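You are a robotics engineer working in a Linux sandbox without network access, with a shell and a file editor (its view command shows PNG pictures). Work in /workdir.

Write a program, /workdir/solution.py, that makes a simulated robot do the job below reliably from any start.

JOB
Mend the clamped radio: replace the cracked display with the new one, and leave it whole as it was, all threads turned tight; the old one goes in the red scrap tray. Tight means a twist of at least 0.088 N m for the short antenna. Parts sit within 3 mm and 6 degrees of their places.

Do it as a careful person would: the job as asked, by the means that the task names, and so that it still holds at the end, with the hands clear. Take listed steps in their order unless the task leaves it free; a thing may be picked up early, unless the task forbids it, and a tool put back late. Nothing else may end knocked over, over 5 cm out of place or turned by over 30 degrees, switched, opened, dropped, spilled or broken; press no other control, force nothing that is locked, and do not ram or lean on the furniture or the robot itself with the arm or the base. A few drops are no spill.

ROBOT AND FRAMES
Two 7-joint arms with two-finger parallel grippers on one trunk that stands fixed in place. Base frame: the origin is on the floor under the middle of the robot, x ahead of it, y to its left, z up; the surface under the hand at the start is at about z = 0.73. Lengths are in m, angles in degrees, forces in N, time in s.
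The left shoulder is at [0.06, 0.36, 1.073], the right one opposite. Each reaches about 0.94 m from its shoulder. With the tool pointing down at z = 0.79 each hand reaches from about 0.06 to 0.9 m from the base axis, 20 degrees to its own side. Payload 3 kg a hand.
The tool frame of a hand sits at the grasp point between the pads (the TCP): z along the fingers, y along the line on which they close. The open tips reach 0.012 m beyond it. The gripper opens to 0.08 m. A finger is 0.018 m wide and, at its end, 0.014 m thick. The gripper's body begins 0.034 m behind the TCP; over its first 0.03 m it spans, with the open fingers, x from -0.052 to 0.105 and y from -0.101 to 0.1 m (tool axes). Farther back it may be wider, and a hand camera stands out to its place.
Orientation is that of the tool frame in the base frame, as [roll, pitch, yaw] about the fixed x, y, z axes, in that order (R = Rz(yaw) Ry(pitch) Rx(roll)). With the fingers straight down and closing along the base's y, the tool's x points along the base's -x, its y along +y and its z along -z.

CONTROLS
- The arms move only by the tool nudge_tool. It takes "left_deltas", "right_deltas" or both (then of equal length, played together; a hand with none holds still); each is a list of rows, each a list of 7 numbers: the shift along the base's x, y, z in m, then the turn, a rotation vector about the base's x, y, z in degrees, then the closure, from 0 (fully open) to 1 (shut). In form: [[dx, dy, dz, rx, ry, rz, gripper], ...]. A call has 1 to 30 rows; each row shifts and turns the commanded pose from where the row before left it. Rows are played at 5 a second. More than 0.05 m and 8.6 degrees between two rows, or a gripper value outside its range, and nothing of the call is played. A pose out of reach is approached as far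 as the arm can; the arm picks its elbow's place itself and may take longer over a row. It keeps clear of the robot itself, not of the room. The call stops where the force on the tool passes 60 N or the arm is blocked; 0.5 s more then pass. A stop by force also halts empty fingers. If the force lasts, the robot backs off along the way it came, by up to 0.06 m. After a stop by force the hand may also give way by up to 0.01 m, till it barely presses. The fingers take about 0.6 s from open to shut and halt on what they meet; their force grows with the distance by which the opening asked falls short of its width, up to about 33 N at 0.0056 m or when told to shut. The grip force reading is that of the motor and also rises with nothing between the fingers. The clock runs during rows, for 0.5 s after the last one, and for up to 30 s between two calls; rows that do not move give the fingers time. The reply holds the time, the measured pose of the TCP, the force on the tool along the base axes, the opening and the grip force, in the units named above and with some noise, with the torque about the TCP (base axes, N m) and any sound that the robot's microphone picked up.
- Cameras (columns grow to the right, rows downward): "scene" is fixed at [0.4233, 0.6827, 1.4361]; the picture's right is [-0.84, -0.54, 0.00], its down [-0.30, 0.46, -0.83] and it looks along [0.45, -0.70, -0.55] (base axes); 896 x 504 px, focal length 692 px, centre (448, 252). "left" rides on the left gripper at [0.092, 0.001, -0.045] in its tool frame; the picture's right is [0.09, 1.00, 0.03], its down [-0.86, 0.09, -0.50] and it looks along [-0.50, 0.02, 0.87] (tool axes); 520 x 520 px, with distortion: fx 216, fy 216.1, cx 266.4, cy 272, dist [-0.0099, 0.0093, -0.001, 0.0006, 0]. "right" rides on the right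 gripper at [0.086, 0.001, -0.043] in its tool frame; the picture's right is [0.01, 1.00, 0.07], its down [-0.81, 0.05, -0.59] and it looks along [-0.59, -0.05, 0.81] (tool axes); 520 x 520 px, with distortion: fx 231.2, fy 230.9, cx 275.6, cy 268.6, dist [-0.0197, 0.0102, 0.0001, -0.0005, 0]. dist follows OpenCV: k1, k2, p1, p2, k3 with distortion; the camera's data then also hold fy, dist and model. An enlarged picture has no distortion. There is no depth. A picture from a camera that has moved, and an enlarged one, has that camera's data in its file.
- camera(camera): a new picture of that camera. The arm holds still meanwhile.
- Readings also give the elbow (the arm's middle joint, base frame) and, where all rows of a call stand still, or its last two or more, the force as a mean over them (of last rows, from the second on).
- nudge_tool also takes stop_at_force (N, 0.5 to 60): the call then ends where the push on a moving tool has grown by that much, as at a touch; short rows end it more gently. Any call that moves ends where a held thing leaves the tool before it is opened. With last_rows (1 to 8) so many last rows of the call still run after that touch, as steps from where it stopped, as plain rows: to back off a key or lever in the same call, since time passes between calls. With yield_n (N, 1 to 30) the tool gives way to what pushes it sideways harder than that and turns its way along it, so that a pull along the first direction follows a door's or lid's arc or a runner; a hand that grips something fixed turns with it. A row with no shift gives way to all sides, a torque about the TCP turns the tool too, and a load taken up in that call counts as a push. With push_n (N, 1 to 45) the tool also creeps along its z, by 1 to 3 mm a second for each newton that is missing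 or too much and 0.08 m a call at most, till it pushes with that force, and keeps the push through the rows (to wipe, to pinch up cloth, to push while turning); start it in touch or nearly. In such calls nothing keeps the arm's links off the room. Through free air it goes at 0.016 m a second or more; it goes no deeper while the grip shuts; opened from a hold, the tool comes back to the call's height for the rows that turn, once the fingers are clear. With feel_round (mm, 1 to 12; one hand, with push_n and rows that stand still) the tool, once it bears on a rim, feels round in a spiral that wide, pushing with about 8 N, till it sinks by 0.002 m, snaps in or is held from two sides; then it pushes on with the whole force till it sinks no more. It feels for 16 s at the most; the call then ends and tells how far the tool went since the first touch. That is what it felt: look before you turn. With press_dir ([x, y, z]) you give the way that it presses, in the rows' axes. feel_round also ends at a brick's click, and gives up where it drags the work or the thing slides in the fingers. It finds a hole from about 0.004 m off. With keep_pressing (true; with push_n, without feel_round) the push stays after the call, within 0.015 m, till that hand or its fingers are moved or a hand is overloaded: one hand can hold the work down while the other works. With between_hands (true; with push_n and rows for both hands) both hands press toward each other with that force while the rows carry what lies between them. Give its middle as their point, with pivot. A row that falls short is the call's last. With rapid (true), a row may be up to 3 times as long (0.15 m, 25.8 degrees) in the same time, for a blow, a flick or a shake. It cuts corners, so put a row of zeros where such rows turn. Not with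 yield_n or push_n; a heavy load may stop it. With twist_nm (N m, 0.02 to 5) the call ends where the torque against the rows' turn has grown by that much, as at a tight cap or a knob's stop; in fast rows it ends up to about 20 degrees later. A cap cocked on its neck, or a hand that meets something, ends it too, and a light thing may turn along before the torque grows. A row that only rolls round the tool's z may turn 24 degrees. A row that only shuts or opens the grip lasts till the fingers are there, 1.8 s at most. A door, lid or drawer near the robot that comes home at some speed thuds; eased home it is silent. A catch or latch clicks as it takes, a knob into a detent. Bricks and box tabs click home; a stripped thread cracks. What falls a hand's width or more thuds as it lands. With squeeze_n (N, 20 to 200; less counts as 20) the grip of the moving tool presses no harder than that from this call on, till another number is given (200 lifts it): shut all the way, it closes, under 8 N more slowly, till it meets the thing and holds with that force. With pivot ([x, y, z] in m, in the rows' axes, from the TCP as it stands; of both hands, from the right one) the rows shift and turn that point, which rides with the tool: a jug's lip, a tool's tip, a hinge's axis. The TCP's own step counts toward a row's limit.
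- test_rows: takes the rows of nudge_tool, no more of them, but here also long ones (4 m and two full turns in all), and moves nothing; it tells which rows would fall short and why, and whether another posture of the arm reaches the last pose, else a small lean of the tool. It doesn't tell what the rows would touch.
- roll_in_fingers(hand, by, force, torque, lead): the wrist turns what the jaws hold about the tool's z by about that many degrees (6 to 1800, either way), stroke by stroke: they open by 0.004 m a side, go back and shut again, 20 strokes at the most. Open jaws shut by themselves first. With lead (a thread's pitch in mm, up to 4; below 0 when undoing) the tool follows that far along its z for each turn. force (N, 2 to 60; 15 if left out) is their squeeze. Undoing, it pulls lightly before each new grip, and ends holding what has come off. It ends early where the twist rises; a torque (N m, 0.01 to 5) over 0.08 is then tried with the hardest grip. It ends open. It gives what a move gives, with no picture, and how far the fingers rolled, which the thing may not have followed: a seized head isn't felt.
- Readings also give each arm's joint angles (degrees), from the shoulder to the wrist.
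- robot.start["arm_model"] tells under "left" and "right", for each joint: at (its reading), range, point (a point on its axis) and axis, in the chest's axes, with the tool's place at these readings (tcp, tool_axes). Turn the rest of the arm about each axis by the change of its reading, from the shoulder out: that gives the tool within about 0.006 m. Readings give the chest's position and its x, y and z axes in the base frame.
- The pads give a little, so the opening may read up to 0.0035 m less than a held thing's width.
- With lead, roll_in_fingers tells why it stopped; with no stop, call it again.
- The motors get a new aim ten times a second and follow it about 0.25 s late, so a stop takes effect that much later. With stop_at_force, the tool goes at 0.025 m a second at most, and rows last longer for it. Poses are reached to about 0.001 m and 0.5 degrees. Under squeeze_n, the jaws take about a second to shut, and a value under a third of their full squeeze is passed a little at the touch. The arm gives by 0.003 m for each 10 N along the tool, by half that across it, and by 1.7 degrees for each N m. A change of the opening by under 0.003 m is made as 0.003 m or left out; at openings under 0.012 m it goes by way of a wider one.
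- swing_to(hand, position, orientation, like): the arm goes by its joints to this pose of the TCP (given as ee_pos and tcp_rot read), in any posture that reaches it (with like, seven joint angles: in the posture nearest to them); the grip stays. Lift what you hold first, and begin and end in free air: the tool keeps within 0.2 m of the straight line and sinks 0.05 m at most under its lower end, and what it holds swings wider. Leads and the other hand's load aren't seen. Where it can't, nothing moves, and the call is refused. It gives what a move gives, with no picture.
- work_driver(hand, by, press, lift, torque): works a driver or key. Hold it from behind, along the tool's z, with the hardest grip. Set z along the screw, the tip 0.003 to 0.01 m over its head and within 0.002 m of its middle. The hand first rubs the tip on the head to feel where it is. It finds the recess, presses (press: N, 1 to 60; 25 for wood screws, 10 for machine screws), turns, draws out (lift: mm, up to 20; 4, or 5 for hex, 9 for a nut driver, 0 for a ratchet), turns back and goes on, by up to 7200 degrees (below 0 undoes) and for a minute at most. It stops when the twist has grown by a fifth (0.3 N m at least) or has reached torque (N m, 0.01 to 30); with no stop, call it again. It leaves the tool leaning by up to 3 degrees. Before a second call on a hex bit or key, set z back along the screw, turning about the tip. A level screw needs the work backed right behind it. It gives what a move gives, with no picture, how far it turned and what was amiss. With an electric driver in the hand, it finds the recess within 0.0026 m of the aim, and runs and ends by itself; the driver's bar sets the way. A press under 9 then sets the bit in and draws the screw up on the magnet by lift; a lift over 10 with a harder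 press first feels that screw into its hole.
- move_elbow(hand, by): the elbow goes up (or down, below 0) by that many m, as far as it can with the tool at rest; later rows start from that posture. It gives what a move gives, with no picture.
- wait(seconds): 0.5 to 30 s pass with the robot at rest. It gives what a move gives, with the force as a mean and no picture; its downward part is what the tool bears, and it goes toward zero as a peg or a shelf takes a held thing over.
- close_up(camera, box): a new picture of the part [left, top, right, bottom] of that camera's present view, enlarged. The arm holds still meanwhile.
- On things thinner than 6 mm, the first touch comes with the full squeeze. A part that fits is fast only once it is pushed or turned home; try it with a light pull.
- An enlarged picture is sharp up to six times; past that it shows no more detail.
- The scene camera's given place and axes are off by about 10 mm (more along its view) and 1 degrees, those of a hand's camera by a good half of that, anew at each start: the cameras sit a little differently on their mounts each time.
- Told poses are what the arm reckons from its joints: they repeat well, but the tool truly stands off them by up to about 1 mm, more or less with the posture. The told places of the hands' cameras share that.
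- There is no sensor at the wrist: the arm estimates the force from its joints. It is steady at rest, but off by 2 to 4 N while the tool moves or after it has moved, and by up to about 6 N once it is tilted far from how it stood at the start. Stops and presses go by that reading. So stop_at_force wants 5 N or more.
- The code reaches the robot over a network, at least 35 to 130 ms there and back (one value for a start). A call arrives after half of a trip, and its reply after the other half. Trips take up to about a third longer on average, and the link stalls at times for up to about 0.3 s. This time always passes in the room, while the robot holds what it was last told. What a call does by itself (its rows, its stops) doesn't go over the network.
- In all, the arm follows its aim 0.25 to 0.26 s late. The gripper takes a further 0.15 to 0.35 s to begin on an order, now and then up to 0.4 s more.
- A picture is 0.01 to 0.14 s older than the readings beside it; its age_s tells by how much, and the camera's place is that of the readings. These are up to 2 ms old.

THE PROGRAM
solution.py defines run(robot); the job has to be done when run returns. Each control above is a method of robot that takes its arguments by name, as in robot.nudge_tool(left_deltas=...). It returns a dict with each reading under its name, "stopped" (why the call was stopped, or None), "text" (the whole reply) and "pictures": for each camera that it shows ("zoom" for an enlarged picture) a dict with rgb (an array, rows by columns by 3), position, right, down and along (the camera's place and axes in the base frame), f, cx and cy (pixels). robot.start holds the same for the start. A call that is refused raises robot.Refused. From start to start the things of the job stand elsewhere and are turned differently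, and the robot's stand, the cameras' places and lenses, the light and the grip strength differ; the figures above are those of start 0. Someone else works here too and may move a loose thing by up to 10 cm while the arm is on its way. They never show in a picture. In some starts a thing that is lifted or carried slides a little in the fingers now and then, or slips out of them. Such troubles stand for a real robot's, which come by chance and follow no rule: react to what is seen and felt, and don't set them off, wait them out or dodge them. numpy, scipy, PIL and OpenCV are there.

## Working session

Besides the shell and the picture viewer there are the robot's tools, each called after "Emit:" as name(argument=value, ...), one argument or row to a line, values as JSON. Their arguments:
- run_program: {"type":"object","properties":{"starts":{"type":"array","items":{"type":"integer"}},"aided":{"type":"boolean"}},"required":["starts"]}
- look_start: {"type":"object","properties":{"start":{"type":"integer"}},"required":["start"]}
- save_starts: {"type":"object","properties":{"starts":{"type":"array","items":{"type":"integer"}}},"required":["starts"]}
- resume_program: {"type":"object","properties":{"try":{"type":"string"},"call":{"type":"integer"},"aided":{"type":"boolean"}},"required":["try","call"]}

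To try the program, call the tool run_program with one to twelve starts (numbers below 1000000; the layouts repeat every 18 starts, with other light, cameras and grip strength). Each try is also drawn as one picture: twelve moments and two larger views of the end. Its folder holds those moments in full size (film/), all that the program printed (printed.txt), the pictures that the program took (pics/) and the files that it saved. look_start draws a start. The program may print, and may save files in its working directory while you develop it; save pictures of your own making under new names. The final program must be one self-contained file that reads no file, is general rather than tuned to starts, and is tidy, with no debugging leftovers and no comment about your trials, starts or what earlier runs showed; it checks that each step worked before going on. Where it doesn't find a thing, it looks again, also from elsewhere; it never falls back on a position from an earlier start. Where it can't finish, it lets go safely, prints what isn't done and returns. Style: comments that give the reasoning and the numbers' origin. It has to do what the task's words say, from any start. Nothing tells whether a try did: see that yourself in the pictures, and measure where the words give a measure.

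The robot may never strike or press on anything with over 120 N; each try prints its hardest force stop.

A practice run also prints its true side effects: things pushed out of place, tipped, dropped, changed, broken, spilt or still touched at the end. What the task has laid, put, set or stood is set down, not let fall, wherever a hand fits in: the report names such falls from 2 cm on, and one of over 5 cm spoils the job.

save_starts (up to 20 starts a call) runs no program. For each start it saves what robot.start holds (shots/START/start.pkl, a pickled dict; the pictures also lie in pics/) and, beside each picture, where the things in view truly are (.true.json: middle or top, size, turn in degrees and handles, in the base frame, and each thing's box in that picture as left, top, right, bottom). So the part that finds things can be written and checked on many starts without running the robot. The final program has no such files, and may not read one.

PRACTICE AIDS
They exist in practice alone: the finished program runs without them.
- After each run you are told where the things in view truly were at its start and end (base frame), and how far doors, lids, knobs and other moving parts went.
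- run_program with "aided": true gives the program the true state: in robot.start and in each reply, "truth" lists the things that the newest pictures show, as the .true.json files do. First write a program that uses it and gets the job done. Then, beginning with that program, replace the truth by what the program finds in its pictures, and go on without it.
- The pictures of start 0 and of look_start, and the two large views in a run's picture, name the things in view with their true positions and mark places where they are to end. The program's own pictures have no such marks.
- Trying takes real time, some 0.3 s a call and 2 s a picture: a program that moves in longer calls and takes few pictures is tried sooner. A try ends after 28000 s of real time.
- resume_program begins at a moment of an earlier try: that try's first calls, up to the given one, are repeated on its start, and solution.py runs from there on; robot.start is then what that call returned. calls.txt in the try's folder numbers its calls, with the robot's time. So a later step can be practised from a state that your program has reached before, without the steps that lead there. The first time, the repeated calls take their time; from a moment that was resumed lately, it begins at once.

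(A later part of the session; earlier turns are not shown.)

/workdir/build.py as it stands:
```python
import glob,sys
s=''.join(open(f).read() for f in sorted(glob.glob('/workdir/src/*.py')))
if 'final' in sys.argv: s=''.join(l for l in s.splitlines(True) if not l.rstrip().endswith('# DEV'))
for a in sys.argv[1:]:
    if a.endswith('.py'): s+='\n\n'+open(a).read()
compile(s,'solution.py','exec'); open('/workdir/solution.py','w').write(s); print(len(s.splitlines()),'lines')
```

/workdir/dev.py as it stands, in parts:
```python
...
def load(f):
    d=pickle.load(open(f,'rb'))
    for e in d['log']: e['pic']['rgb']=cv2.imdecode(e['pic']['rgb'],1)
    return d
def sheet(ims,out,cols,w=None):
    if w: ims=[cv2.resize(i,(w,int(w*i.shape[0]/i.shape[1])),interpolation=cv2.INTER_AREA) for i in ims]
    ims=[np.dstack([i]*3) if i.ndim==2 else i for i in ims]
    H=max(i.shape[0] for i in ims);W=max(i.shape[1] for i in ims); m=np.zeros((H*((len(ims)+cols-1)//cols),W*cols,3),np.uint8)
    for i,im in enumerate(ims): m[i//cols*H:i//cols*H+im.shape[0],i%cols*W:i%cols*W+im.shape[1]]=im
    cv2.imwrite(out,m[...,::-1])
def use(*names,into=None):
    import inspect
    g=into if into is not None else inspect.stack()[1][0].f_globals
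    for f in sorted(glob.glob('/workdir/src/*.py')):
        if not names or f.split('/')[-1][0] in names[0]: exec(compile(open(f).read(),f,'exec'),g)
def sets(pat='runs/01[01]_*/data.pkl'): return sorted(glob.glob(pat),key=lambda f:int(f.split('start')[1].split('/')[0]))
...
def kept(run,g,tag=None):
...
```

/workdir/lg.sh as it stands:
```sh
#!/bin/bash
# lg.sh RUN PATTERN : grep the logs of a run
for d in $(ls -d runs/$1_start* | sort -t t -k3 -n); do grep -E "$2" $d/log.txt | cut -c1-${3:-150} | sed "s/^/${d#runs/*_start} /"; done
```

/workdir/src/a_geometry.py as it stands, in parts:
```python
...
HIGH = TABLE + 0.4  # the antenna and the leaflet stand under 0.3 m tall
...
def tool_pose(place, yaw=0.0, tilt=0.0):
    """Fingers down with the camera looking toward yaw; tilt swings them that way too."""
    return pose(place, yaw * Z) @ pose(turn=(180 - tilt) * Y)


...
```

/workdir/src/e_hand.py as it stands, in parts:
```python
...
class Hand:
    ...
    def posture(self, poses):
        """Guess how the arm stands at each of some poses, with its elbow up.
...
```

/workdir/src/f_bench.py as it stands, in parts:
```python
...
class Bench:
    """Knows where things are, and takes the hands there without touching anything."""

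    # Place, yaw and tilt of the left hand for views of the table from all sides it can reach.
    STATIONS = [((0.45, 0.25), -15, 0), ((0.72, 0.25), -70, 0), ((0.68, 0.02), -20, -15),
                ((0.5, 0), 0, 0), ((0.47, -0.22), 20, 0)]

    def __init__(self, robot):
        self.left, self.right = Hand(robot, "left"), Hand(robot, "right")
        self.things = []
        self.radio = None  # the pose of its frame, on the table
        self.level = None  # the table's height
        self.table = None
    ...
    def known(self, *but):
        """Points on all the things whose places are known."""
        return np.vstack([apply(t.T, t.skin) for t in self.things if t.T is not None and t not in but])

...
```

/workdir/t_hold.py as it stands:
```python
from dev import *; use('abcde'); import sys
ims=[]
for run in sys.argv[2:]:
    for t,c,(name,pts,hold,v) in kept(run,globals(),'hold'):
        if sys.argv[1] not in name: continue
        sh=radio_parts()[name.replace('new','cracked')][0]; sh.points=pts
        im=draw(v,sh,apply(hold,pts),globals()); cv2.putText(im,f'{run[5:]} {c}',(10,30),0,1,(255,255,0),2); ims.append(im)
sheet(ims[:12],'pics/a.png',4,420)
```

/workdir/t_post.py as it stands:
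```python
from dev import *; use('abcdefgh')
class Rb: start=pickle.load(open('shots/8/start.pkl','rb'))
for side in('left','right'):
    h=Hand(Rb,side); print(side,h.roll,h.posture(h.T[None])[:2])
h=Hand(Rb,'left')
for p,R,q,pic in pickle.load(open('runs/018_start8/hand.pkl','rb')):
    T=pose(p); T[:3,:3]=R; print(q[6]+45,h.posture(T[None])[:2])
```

```bash
cd /workdir && ./lg.sh 019 'off|guess'; cat >> t_post.py <<'E'
for pl,yaw,tilt in Bench.STATIONS+[((0.64,0.04),-20,-15),((0.66,0.03),-20,-10)]: print(pl,h.posture(tool_pose((*pl,HIGH),yaw,tilt)[None])[:2])
E
python3 t_post.py | tail -7; rm -f log.txt
```

```text
0   18.6 off 0.013178011989674313 3.016040566924917 [27.3, 55.0, -0.8, 23.8, 2.6, 115.0, 4.8]
2   19.1 off 0.008976079322287668 1.9868909189085084 [26.9, 53.5, 2.1, 26.7, 0.1, 113.9, 6.6]
3   19.4 off 0.012347469376354009 2.5181577301568847 [26.8, 54.1, 1.6, 25.6, 0.7, 114.5, 5.6]
5   20.7 off 0.01399321264041963 3.1335847818583193 [27.5, 51.1, -1.2, 30.9, 2.7, 112.0, 4.3]
8   20.3 off 0.013761177275218858 3.13492455126362 [26.8, 52.9, 0.7, 27.8, 1.5, 113.4, 4.7]
9   19.6 off 0.013195074838741912 3.0116048385081435 [28.2, 53.4, -3.8, 26.9, 4.9, 113.9, 4.1]
(0.45, 0.25) (array([1.]), array([45.7473]))
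(0.72, 0.25) (array([1.]), array([-15.5391]))
(0.68, 0.02) (array([-0.4519]), array([53.6719]))
(0.5, 0) (array([1.]), array([84.283]))
(0.47, -0.22) (array([1.]), array([119.7371]))
(0.64, 0.04) (array([0.9251]), array([53.2648]))
(0.66, 0.03) (array([0.8702]), array([53.3526]))
```

```bash
cd /workdir && sed -i 's/((0.68, 0.02), -20, -15)/((0.66, 0.03), -20, -10)/' src/f_bench.py && python3 build.py
```

```text
1560 lines
```

Emit:
run_program(
  starts=[0,5],
)

```text
start 0: the program ran to its end; ended at 721 s after 443 calls; force stops 0; side effects: none; picture: runs/020_start0/film.png
truly, at the start (base frame, m): new display middle [0.9, -0.13, 0.75], turned 23.0 degrees; radio housing middle [0.699, 0.078, 0.825], turned -87.0 degrees; channel knob middle [0.706, 0.076, 0.897], turned -87.0 degrees; volume knob middle [0.707, 0.057, 0.896], turned -87.0 degrees; short antenna middle [0.705, 0.099, 0.93], turned -87.0 degrees; cracked display middle [0.692, 0.077, 0.856], turned -87.0 degrees; red scrap tray top [0.671, -0.069, 0.734], turned -139.0 degrees; brush cap middle [0.578, 0.395, 0.749], turned 93.0 degrees; scrap tray middle [0.671, -0.069, 0.741], turned -139.0 degrees; display holder middle [0.78, -0.185, 0.738], turned 35.0 degrees; tube cap middle [0.563, 0.467, 0.74], turned 137.0 degrees; battery pocket middle [0.602, -0.517, 0.755], turned -122.0 degrees
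truly, at the end (base frame, m): new display middle [0.692, 0.077, 0.856], turned -88.0 degrees; radio housing middle [0.699, 0.078, 0.825], turned -87.0 degrees; channel knob middle [0.706, 0.076, 0.897], turned -85.0 degrees; volume knob middle [0.707, 0.057, 0.896], turned -86.0 degrees; short antenna middle [0.705, 0.099, 0.93], turned -167.0 degrees; cracked display middle [0.671, -0.067, 0.754], turned 75.0 degrees; red scrap tray top [0.671, -0.069, 0.734], turned -139.0 degrees; bottle cap middle [0.516, 0.537, 0.742], turned 121.0 degrees; brush cap middle [0.578, 0.395, 0.749], turned 93.0 degrees; tube cap middle [0.563, 0.467, 0.74], turned 137.0 degrees
The radio is mended.

start 5: the program ran to its end; ended at 369 s after 203 calls; force stops 0; side effects: none; picture: runs/020_start5/film.png
truly, at the start (base frame, m): new display middle [0.728, -0.049, 0.742], turned -177.0 degrees; radio housing middle [0.712, 0.068, 0.811], turned -105.0 degrees; channel knob middle [0.718, 0.064, 0.877], turned -105.0 degrees; volume knob middle [0.713, 0.045, 0.876], turned -105.0 degrees; short antenna middle [0.724, 0.086, 0.907], turned -105.0 degrees; cracked display middle [0.705, 0.07, 0.839], turned -105.0 degrees; red scrap tray top [0.812, -0.031, 0.728], turned -81.0 degrees
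truly, at the end (base frame, m): new display middle [0.728, -0.049, 0.742], turned -177.0 degrees; radio housing middle [0.76, 0.26, 0.78], turned -150.0 degrees; channel knob middle [0.59, 0.15, 0.733], turned -60.0 degrees; volume knob middle [0.62, 0.22, 0.732], turned -61.0 degrees; short antenna middle [0.659, 0.34, 0.764], turned -26.0 degrees; cracked display middle [0.8, -0.052, 0.746], turned -135.0 degrees; red scrap tray top [0.812, -0.031, 0.728], turned -81.0 degrees; battery pocket middle [0.489, -0.547, 0.756], turned -105.0 degrees; battery pocket middle [0.569, -0.568, 0.756], turned -117.0 degrees
Stopped: no hand can take the new display as it lies. Not done: fit the new display; fit the housing; fit the channel knob; fit the volume knob; fit the antenna; take the hands away
```

```bash
cd /workdir && sed -n '/===== put the cracked/,$p' runs/020_start5/log.txt | cut -c1-170; sed -n '/===== fit the new/,$p' runs/020_start0/log.txt | cut -c1-170| awk '/short:/{n++; if(n>3)next} {print}'; grep -c short: runs/020_start0/log.txt; grep -h -A1 NEG runs/020_*/log.txt | grep still
```

```text
 298.6 ===== put the cracked display in the tray
 307.6 close cracked display 0.0429 0.0433 [ 1.4 -0.5  0.5]
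 308.6 pulled cracked display [ 0.063  -0.1186 -0.074 ] [ 0.0715 -0.122   0.0168]
 308.6 hold cracked display 0.71 [ 1.4 -0.1  0.8] [0.2 1.2 0. ]
 313.6 placing cracked display left [0.5492 0.0732 0.7591] [ -1.  -0. -75.]
 317.6 hold cracked display 0.86 [-0.668   0.0822 -0.0384] [-0.0013 -0.9943 -0.2819]
 322.6 set down cracked display -0.9
 324.9 still cracked display 0.92 [ 0.5343 -0.0581  0.    ] 0.2
 329.3 carry cracked display 997 3.1
 329.3 pick cracked display right [0.551  0.0696 0.7584] [  3. -10.  15.]
 338.1 mount right [ 0.9 -1.3 -4.4] 0.93
 343.4 roll guess [-78.] -98 [22.2, 41.0, 19.1, 107.8, -36.5, 28.0, 53.1] [ 0.6  0.1  0.8  2.5 -9.7 14.6]
 343.4 still cracked display 0.59 [-1.4  0.1  0. ] 0.2
 350.8 close cracked display 0.0104 0.0111 [-0.2  0.1  1.9]
 352.0 placing cracked display right [ 0.799  -0.0523  0.7624] [ 7. -7. 45.]
 356.4 still scrap tray 0.77 [-3.7  2.7  0. ] 0.8
 356.4 hold cracked display 0.97 [ 4.7  0.1 -1.9] [-0.1  6.7  0.1]
 361.6 set down cracked display -0.3
 364.1 still cracked display 0.5 [-1.1871 -0.2008  0.    ] 0.0
 364.1 ===== fit the new display
 369.3 carry new display 0 inf
 299.1 ===== fit the new display
 307.1 carry new display 20 2.5
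 307.1 pick new display right [ 0.8987 -0.1298  0.7674] [  12.  -28. -157.]
 313.5 mount right [-0.1 -5.  -0.5] 0.97
 321.7 still new display 0.54 [0.6415 0.1775 0.    ] 0.7
 328.7 close new display 0.0103 0.0112 [ 1.3 -1.7  1.3]
 329.9 placing new display right [0.55   0.07   0.7674] [-21. -21. 135.]
 335.1 hold new display 0.55 [ 4.1 -0.1 -1.7] [ 0.4799 -0.9393 -0.1747]
 339.6 set down new display 1.0
 341.9 still new display 0.58 [ 1.8 -1.5  0. ] 0.0
 347.5 roll guess [-30.] 2 [126.4, 72.7, -148.8, 162.2, 44.3, 74.0, -46.8] [  0.4  -0.4   1.1   0.  -20.   -0. ]
 347.5 pick new display left [0.549  0.0659 0.7674] [-0. -0. 45.]
 351.7 roll guess [121.] 144 [-2.6, 35.2, 32.3, 120.0, -33.5, 33.8, 98.7] [ 0.5  0.1  0.8 -0.  -0.  45.1]
 351.7 still new display 0.79 [-2.3  0.7  0. ] 0.0
 352.7 roll guess [121.] 144 [-2.7, 34.8, 32.4, 120.7, -33.4, 33.6, 98.8] [ 0.5  0.1  0.8 -0.  -0.  45.2]
 357.4 close new display 0.0429 0.0434 [ 0.1  -0.62  0.41]
 362.1 hold new display 0.81 [-1.  -0.1  1.2] [ 0.0322  1.0678 -0.243 ]
 370.1 slide new display [0. 0. 0.] [ 0.5003 -0.4514 -1.0469] [-0.5 -0.8 -0.3]
 373.7 still new display 0.75 [-0.1338 -0.3623  0.    ] 0.5
 373.7 ===== fit the housing
 373.7 pick housing left [0.76   0.2304 0.8412] [  0.  -0. -60.]
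 377.1 roll guess [-5.] 17 [-24.7, 52.8, 47.6, 84.3, -42.0, 61.8, -28.2] [  0.8   0.2   0.9   0.   -0.  -60.1]
 377.1 still housing 0.94 [ 0.0808 -0.098   0.    ] 0.1
 379.5 roll guess [-4.] 17 [-24.7, 52.8, 47.6, 84.3, -42.0, 61.8, -28.2] [  0.8   0.2   0.9   0.   -0.  -60. ]
 384.0 close housing 0.0618 0.062 [0.13 0.02 0.26]
 389.1 hold housing 0.77 [ 0.1437 -0.3131  0.3029] [ 0.1276  0.1421 -0.3635]
 402.6 slide housing [0. 0. 0.] [0.6926 0.2296 0.0921] [-0.5 -0.3 -0.5]
 406.2 still housing 0.71 [0.7233 0.5972 0.    ] 0.1
 406.2 ===== fit the channel knob
 406.2 pick channel knob left [0.6308 0.2214 0.7455] [ -0.  -0. -90.]
 410.9 roll guess [-31.] 3 [-33.7, 49.1, 47.5, 113.7, -54.7, 43.1, -42.2] [  0.6   0.2   0.8  -0.   -0.  -90. ]
 410.9 still channel knob 0.91 [-0.0071  0.5634  0.    ] 0.0
 413.5 roll guess [-31.] 3 [-33.7, 49.1, 47.5, 113.7, -54.7, 43.0, -42.2] [  0.6   0.2   0.8  -0.   -0.  -90. ]
 417.6 close channel knob 0.0141 0.0145 [-1.  -1.6 -0. ]
 422.1 roll guess [-19.] 4 [-15.8, 51.1, 54.1, 85.3, -43.7, 66.1, -41.4] [  0.7   0.1   0.9   0.   -0.1 -87.4]
 422.1 hold channel knob 0.88 [-3.3  0.1  2.2] [0.0044 0.0176 0.    ]
 423.1 roll guess [-19.] 4 [-15.7, 51.4, 53.8, 85.4, -43.9, 65.7, -41.3] [  0.7   0.1   0.9   0.   -0.1 -87.4]
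 425.8 slide channel knob [0. 0. 0.] [ 0.3  0.5 13.3] [-1.2  0.5  0.6]
 427.5 roll guess [-19.] 4 [-15.5, 51.5, 53.2, 85.8, -43.8, 65.0, -40.8] [  0.7   0.1   0.9   0.   -0.1 -87.4]
 429.9 slide channel knob [0. 0. 0.] [-0.1  0.7 13.2] [-0.8 -0.5 -1.2]
 431.6 roll guess [-19.] 4 [-15.2, 51.4, 52.9, 85.7, -43.5, 64.9, -40.9] [  0.7   0.1   0.9   0.   -0.1 -87.4]
 433.9 slide channel knob [0.7 0.  0. ] [ 0.7 -0.1 14. ] [-1.2 -0.5 -0.3]
 435.6 roll guess [-19.] 4 [-15.2, 51.0, 52.7, 85.9, -43.2, 64.7, -41.0] [  0.7   0.1   0.9   0.   -0.1 -87.4]
 438.0 slide channel knob [0.35   0.6062 0.    ] [ 0.2  0.8 12.8] [-0.8  0.5 -1.2]
 439.7 roll guess [-19.] 3 [-15.1, 50.9, 52.4, 86.0, -43.0, 64.5, -41.6] [  0.7   0.1   0.9   0.   -0.1 -87.4]
 442.1 slide channel knob [-0.35    0.6062  0.    ] [-0.2  1.1 12.5] [-0.5 -0.4  0.2]
 443.8 roll guess [-19.] 3 [-15.0, 50.7, 52.2, 86.3, -42.8, 64.3, -41.6] [  0.7   0.1   0.9   0.   -0.1 -87.4]
 446.0 slide channel knob [-0.7  0.   0. ] [-0.1  0.9 12.8] [-0.8 -0.7 -0.3]
 447.7 roll guess [-19.] 3 [-14.6, 50.7, 51.9, 86.0, -42.5, 64.3, -41.7] [  0.7   0.1   0.9   0.   -0.1 -87.4]
 450.0 slide channel knob [-0.35   -0.6062  0.    ] [-0.3 -0.4 13.9] [ 0.3 -0.8 -0.9]
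 451.7 roll guess [-19.] 3 [-14.4, 50.5, 51.6, 85.8, -42.2, 64.4, -41.9] [  0.7   0.1   0.9   0.   -0.1 -87.4]
 454.0 slide channel knob [ 0.35   -0.6062  0.    ] [ 0.5 -0.3 13.6] [-1.2 -0.5 -1.2]
 455.7 roll guess [-19.] 3 [-14.3, 50.5, 51.3, 85.6, -42.0, 64.3, -42.1] [  0.7   0.1   0.9   0.   -0.1 -87.4]
 458.1 slide channel knob [1.4 0.  0. ] [ 1.   0.1 13.3] [-1.  -0.5 -0.4]
 459.8 roll guess [-19.] 3 [-14.0, 50.4, 50.9, 85.6, -41.7, 64.2, -41.8] [  0.7   0.1   0.9   0.   -0.1 -87.4]
 462.0 slide channel knob [1.2 0.7 0. ] [ 1.3  0.8 13.1] [-0.6  0.7 -0.3]
 463.7 roll guess [-19.] 3 [-14.1, 50.1, 50.8, 86.0, -41.5, 63.9, -41.9] [  0.7   0.1   0.9   0.   -0.1 -87.4]
 466.1 slide channel knob [0.7 1.2 0. ] [ 0.6  1.1 12.4] [-0.2 -0.2 -1.5]
 467.8 roll guess [-19.] 3 [-14.0, 49.9, 50.5, 86.1, -41.3, 63.7, -41.9] [  0.7   0.1   0.9   0.   -0.1 -87.4]
 470.1 slide channel knob [0.  1.4 0. ] [-0.   1.5 11.7] [ 0.8 -0.5  0. ]
 471.8 roll guess [-19.] 3 [-14.0, 49.7, 50.4, 86.4, -41.1, 63.4, -42.4] [  0.7   0.1   0.9   0.   -0.1 -87.4]
 474.1 slide channel knob [-0.7  1.2  0. ] [-0.2  1.7 11.6] [ 0.6  0.6 -0.4]
 475.8 roll guess [-19.] 3 [-13.9, 49.5, 50.1, 86.7, -40.9, 63.2, -42.4] [  0.7   0.1   0.9   0.   -0.1 -87.4]
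 478.1 slide channel knob [-1.2  0.7  0. ] [-0.4  1.6 11.6] [ 1.2 -0.2 -0.8]
 479.8 roll guess [-19.] 2 [-13.5, 49.5, 49.7, 86.4, -40.6, 63.2, -42.5] [  0.7   0.1   0.9   0.   -0.1 -87.4]
 482.1 slide channel knob [-1.4  0.   0. ] [-0.7  0.5 12.8] [-0.2  0.5  0.8]
 483.7 roll guess [-19.] 2 [-13.3, 49.2, 49.6, 86.3, -40.3, 63.3, -42.7] [  0.7   0.1   0.9   0.   -0.1 -87.4]
 485.9 slide channel knob [-1.2 -0.7  0. ] [-1.  -0.4 13.3] [-1.1 -1.2 -0.6]
 487.6 roll guess [-18.] 3 [-13.0, 49.1, 49.3, 86.1, -40.0, 63.3, -42.3] [  0.7   0.1   0.9   0.   -0.1 -87.4]
 490.0 slide channel knob [-0.7 -1.2  0. ] [-0.3 -1.2 13.1] [-1.4 -0.3 -1.4]
 491.7 roll guess [-19.] 3 [-12.8, 49.0, 49.0, 86.1, -39.8, 63.2, -42.4] [  0.7   0.1   0.9   0.   -0.1 -87.4]
 494.0 slide channel knob [-0.  -1.4  0. ] [-0.5 -1.5 13.3] [-1.3 -1.6 -0.8]
 495.7 roll guess [-19.] 2 [-12.7, 49.0, 48.7, 86.0, -39.5, 63.2, -42.6] [  0.7   0.1   0.9   0.   -0.1 -87.4]
 498.0 slide channel knob [ 0.7 -1.2  0. ] [ 0.3 -1.2 13.4] [-1.  -2.1 -1. ]
 499.7 roll guess [-19.] 2 [-12.5, 49.0, 48.5, 85.8, -39.4, 63.2, -43.2] [  0.7   0.1   0.9   0.   -0.1 -87.4]
 502.0 slide channel knob [ 1.2 -0.7  0. ] [ 1.2 -0.6 13.2] [-0.9 -0.8  0.5]
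 503.7 roll guess [-19.] 2 [-12.3, 48.9, 48.3, 85.6, -39.2, 63.1, -43.4] [  0.7   0.1   0.9   0.   -0.1 -87.4]
 506.0 slide channel knob [2.1 0.  0. ] [ 1.9 -0.2 13.3] [ 0.  -1.2  0.9]
 507.6 roll guess [-19.] 1 [-12.4, 48.6, 48.1, 85.9, -38.9, 63.0, -43.6] [  0.7   0.1   0.9   0.   -0.1 -87.4]
 510.1 slide channel knob [1.8 1.  0. ] [ 1.5  0.9 12.5] [-0.8 -0.7 -0.5]
 511.8 roll guess [-19.] 1 [-12.4, 48.5, 47.8, 86.2, -38.7, 62.7, -43.7] [  0.7   0.1   0.9   0.   -0.1 -87.4]
 514.2 slide channel knob [1.1 1.8 0. ] [ 1.   1.8 11.7] [ 0.8 -0.8 -2. ]
 515.9 roll guess [-19.] 2 [-12.3, 48.3, 47.5, 86.4, -38.5, 62.4, -43.4] [  0.7   0.1   0.9   0.   -0.1 -87.4]
 519.9 slide channel knob [0.  2.1 0. ] [0.3 2.1 3.2] [-1.2 -2.3  0.1]
 529.1 !! snap stopped in row 11 (left hand): the force on the tool changed by as much as was asked; the  [0.7061 0.076  0.92  ]
 529.1 press channel knob 25 1.1 -0.7
 529.9 still channel knob 0.97 [ 0.2968 -0.7607  0.    ] 0.0
 529.9 ===== fit the volume knob
 529.9 pick volume knob left [0.5592 0.1912 0.7455] [  0.   0. -45.]
 533.4 roll guess [19.] 46 [-18.6, 34.3, 33.3, 127.9, -40.1, 28.6, 1.4] [  0.6   0.2   0.8   0.    0.  -45.1]
 533.4 still volume knob 0.75 [ 0.1758 -0.1426  0.    ] 0.0
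 535.9 roll guess [19.] 46 [-18.6, 34.3, 33.3, 127.8, -40.1, 28.7, 1.3] [  0.6   0.2   0.8   0.    0.  -45.1]
 539.8 close volume knob 0.0178 0.0184 [-0.45 -0.57 -1.17]
 544.5 hold volume knob 0.69 [-0.9  0.1  1.6] [-0.004  -0.4556  0.    ]
 548.1 slide volume knob [0. 0. 0.] [ 0.1  0.6 12.1] [-0.5  0.8 -1.6]
 552.2 slide volume knob [0. 0. 0.] [ 0.1  0.9 11.7] [-0.8  0.6 -0.4]
 556.3 slide volume knob [0.7 0.  0. ] [ 0.6  0.5 12.2] [-0.5 -0.3 -0.2]
 560.4 slide volume knob [0.35   0.6062 0.    ] [ 0.5  1.1 11.6] [-0.4  0.1 -0.8]
 564.5 slide volume knob [-0.35    0.6062  0.    ] [-0.1  1.1 11.5] [-1.6 -0.2 -1.5]
 568.4 slide volume knob [-0.7  0.   0. ] [ 0.1  0.4 11.9] [ 0.1 -1.1  0.1]
 572.4 slide volume knob [-0.35   -0.6062  0.    ] [ 0.1 -0.6 12.8] [-1.  -0.3 -1.2]
 576.6 slide volume knob [ 0.35   -0.6062  0.    ] [ 0.1 -0.2 12.6] [-0.6 -1.  -0.5]
 580.6 slide volume knob [1.4 0.  0. ] [ 1.6  0.2 12.8] [-1.3 -1.9 -2.7]
 584.8 slide volume knob [1.2 0.7 0. ] [ 1.3  0.5 12.4] [-0.7 -0.2 -1.7]
 588.9 slide volume knob [0.7 1.2 0. ] [ 0.7  1.3 11.5] [-0.4 -0.5 -1.4]
 594.5 slide volume knob [0.  1.4 0. ] [0.  1.  3.2] [-0.4 -1.7  0.4]
 603.6 press volume knob 25 2.0 2.4
 610.1 !! snap stopped in row 18 (left hand): the force on the tool changed by as much as was asked; the  [0.7074 0.0569 0.917 ]
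 610.1 press volume knob 48 1.0 4.6
 610.8 still volume knob 0.68 [0.1838 0.2947 0.    ] 0.0
 610.8 ===== fit the antenna
 610.8 pick antenna left [0.5708 0.3001 0.7972] [ -0.  -0. -44.]
 614.3 still antenna 0.93 [-0.422  -0.0672  0.    ] 0.0
 621.5 close antenna 0.0141 0.0169 [-1.8  0.1 -0.9]
 626.5 hold antenna 0.55 [-0.5646 -0.4105 -0.4735] [ 0.4 -1.3  0. ]
 630.7 slide antenna [0. 0. 0.] [ 0.3 -0.2  3.7] [-0.7 -0.1 -0.1]
 700.5 !! None the twist at the wrist rose to the torque asked for [0.7048 0.0981 0.953 ]
 700.5 roll {'torque': 0.1} 951.0 0.0242 [ 0.2574 -0.4473  1.1672]
 712.3 !! None the twist at the wrist rose to the torque asked for [0.7048 0.0981 0.953 ]
 712.3 roll {'torque': 0.14} 2.0 0.0242 [ 0.1246 -0.4142  1.1671]
 716.2 still antenna 0.82 [-0.5 -1.9  0. ] 0.0
 716.2 ===== take the hands away
0
 182.4 still antenna 0.24 [ 0.4 -1.8  0. ] 0.0
 207.9 still volume knob 0.14 [0.5 4.8 0. ] 0.0
 233.3 still channel knob 0.1 [1.4 2.  0. ] 0.0
 269.6 still housing 0.25 [-0.9524  0.6709  0.    ] 0.6
 206.5 still antenna 0.17 [-0.6 -2.6  0. ] 0.0
 234.1 still volume knob 0.25 [1.3 5.6 0. ] 0.0
 261.6 still channel knob 0.28 [2.4 1.5 0. ] 0.0
 298.6 still housing 0.24 [-1.8  0.8  0. ] 3.1
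```

```bash
cd /workdir && cat >> dev.py <<'E'
def thaw(run,g,k=-1):
    s=[x for t,c,x in kept(run,g,'bench')][k]
    def mk(cls,d): o=g[cls].__new__(g[cls]); o.__dict__.update(d); return o
    B=mk('Repair',dict(radio=s['radio'],level=s['level'],table=mk('Table',s['table'])))
    for k,d in s['hands'].items():
        h=mk('Hand',d); h.load=None; h.reaches=lambda poses: True; setattr(B,k,h)
    B.things=[mk(c,{**d,'shape':mk('Shape',d['shape'])}) for c,d in s['things']]; B.parts={t.name:t for t in B.things}; B.tray=B.parts['scrap tray']
    B.engage=lambda h: None; g['keep']=lambda t,x:x; g['log']=print
    return B
def plan_view(B,scale=1500):
    im=np.zeros((int(.8*scale),int(1.0*scale),3),np.uint8)
    for cloud,ch in ((B.table.clutter,0),(B.known(),1)):
        for p in cloud[np.argsort(cloud[:,2])]:
            c=[0,0,0]; c[ch]=int(min(255,80+(p[2]-B.level)*2500)); cv2.circle(im,(int((0.55-p[1])*scale),int((1.1-p[0])*scale)),3,c,-1)
    return im
E
python3 - <<'E'
from dev import *; use('abcdefgh')
B=thaw('runs/020_start5',globals()); a=plan_view(B,800)
f=sorted(glob.glob('runs/020_start5/film/*'))[-1]
sheet([a,cv2.imread(f)[...,::-1]],'pics/a.png',2)
E
```

```text
(no output)
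```

View /workdir/pics/a.png

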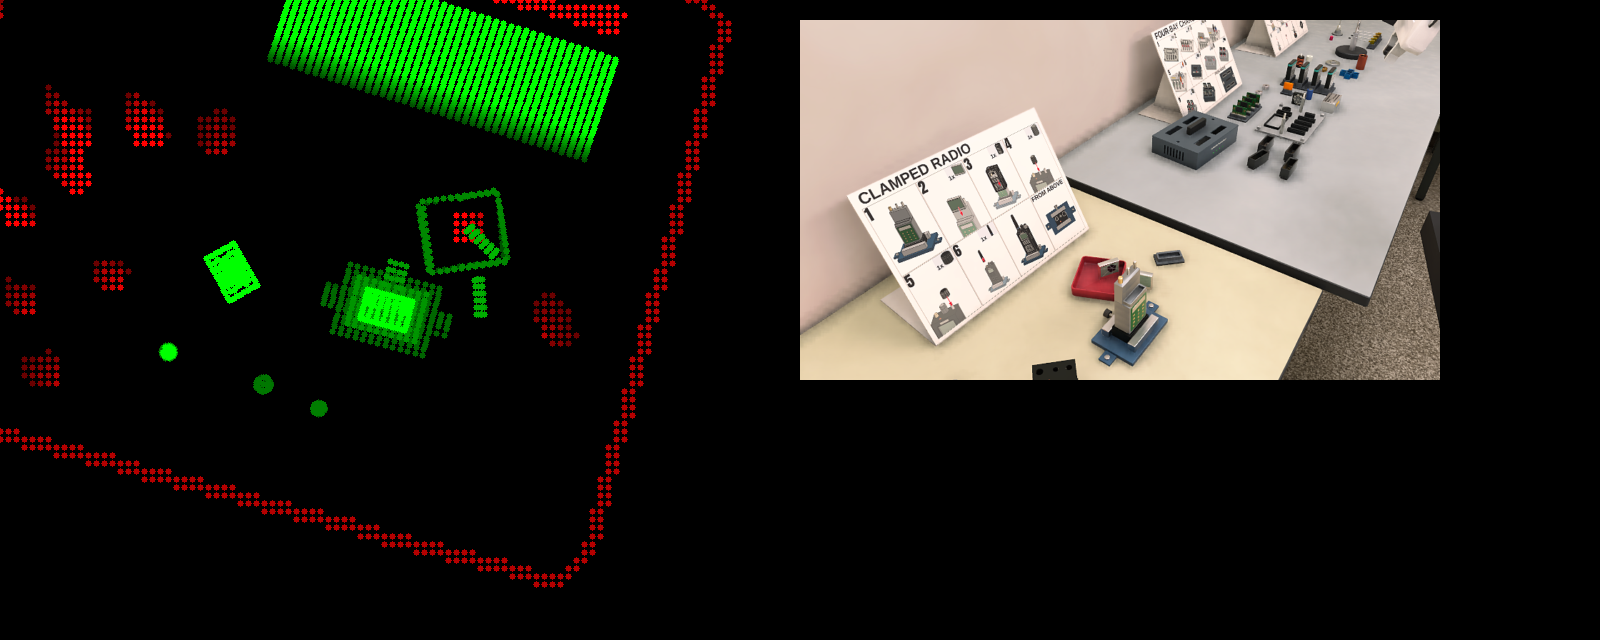

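```bash
cd /workdir
python3 - <<'E'
from dev import *; use('abc')
import json
rows=[]
for f in sets():
    t=load(f)['truth']; h=t['radio housing']
    if 'foot_top_z' not in h: continue
    z=t['new display']['foot_top_z'][0]; sz=h['size'][2]/0.1209; 
    r=[sz]
    for n in ('radio housing','channel knob','volume knob','short antenna','cracked display'):
        r+=[*(np.array(t[n]['foot_top_z'])-z)/sz*1000, t[n]['size'][2]/sz*1000]
    rows.append(r)
rows=np.array(rows); print(rows.mean(0)[1:].reshape(-1,3)); print(rows.std(0)[1:].reshape(-1,3)); print(t['channel knob'],t['radio housing'])
print([(f[9:-9],round(r[0],3)) for f,r in zip(sets(),rows)])
E
python3 t_hold.py knob runs/020_start0 runs/017_start1 runs/017_start4
```

```text
[[ 34.2106 155.0568 120.9   ]
 [155.6993 175.8742  20.1242]
 [155.6993 172.9239  17.1111]
 [155.0568 241.7432  86.8139]
 [104.8888 145.2529  40.2972]]
[[0.452  0.5141 0.    ]
 [0.5169 0.6823 0.3585]
 [0.5169 0.6593 0.2853]
 [0.5141 0.764  0.3991]
 [0.458  0.559  0.2946]]
{'name': 'channel knob', 'centre': [0.658, -0.013, 0.861], 'size': [0.015, 0.015, 0.02], 'yaw': -94.0, 'tilt': 0, 'foot_top_z': [0.85, 0.871]} {'name': 'radio housing', 'centre': [0.652, -0.011, 0.789], 'size': [0.062, 0.04, 0.122], 'yaw': -94.0, 'tilt': 0, 'foot_top_z': [0.727, 0.85]}
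[('start0', np.float64(1.009)), ('start1', np.float64(1.009)), ('start2', np.float64(0.918)), ('start3', np.float64(1.001)), ('start4', np.float64(1.05)), ('start5', np.float64(0.926)), ('start6', np.float64(0.976)), ('start8', np.float64(0.926)), ('start9', np.float64(0.918)), ('start10', np.float64(0.935)), ('start11', np.float64(1.034)), ('start12', np.float64(0.959)), ('start14', np.float64(0.951)), ('start15', np.float64(0.968)), ('start16', np.float64(1.017)), ('start17', np.float64(1.009))]
```

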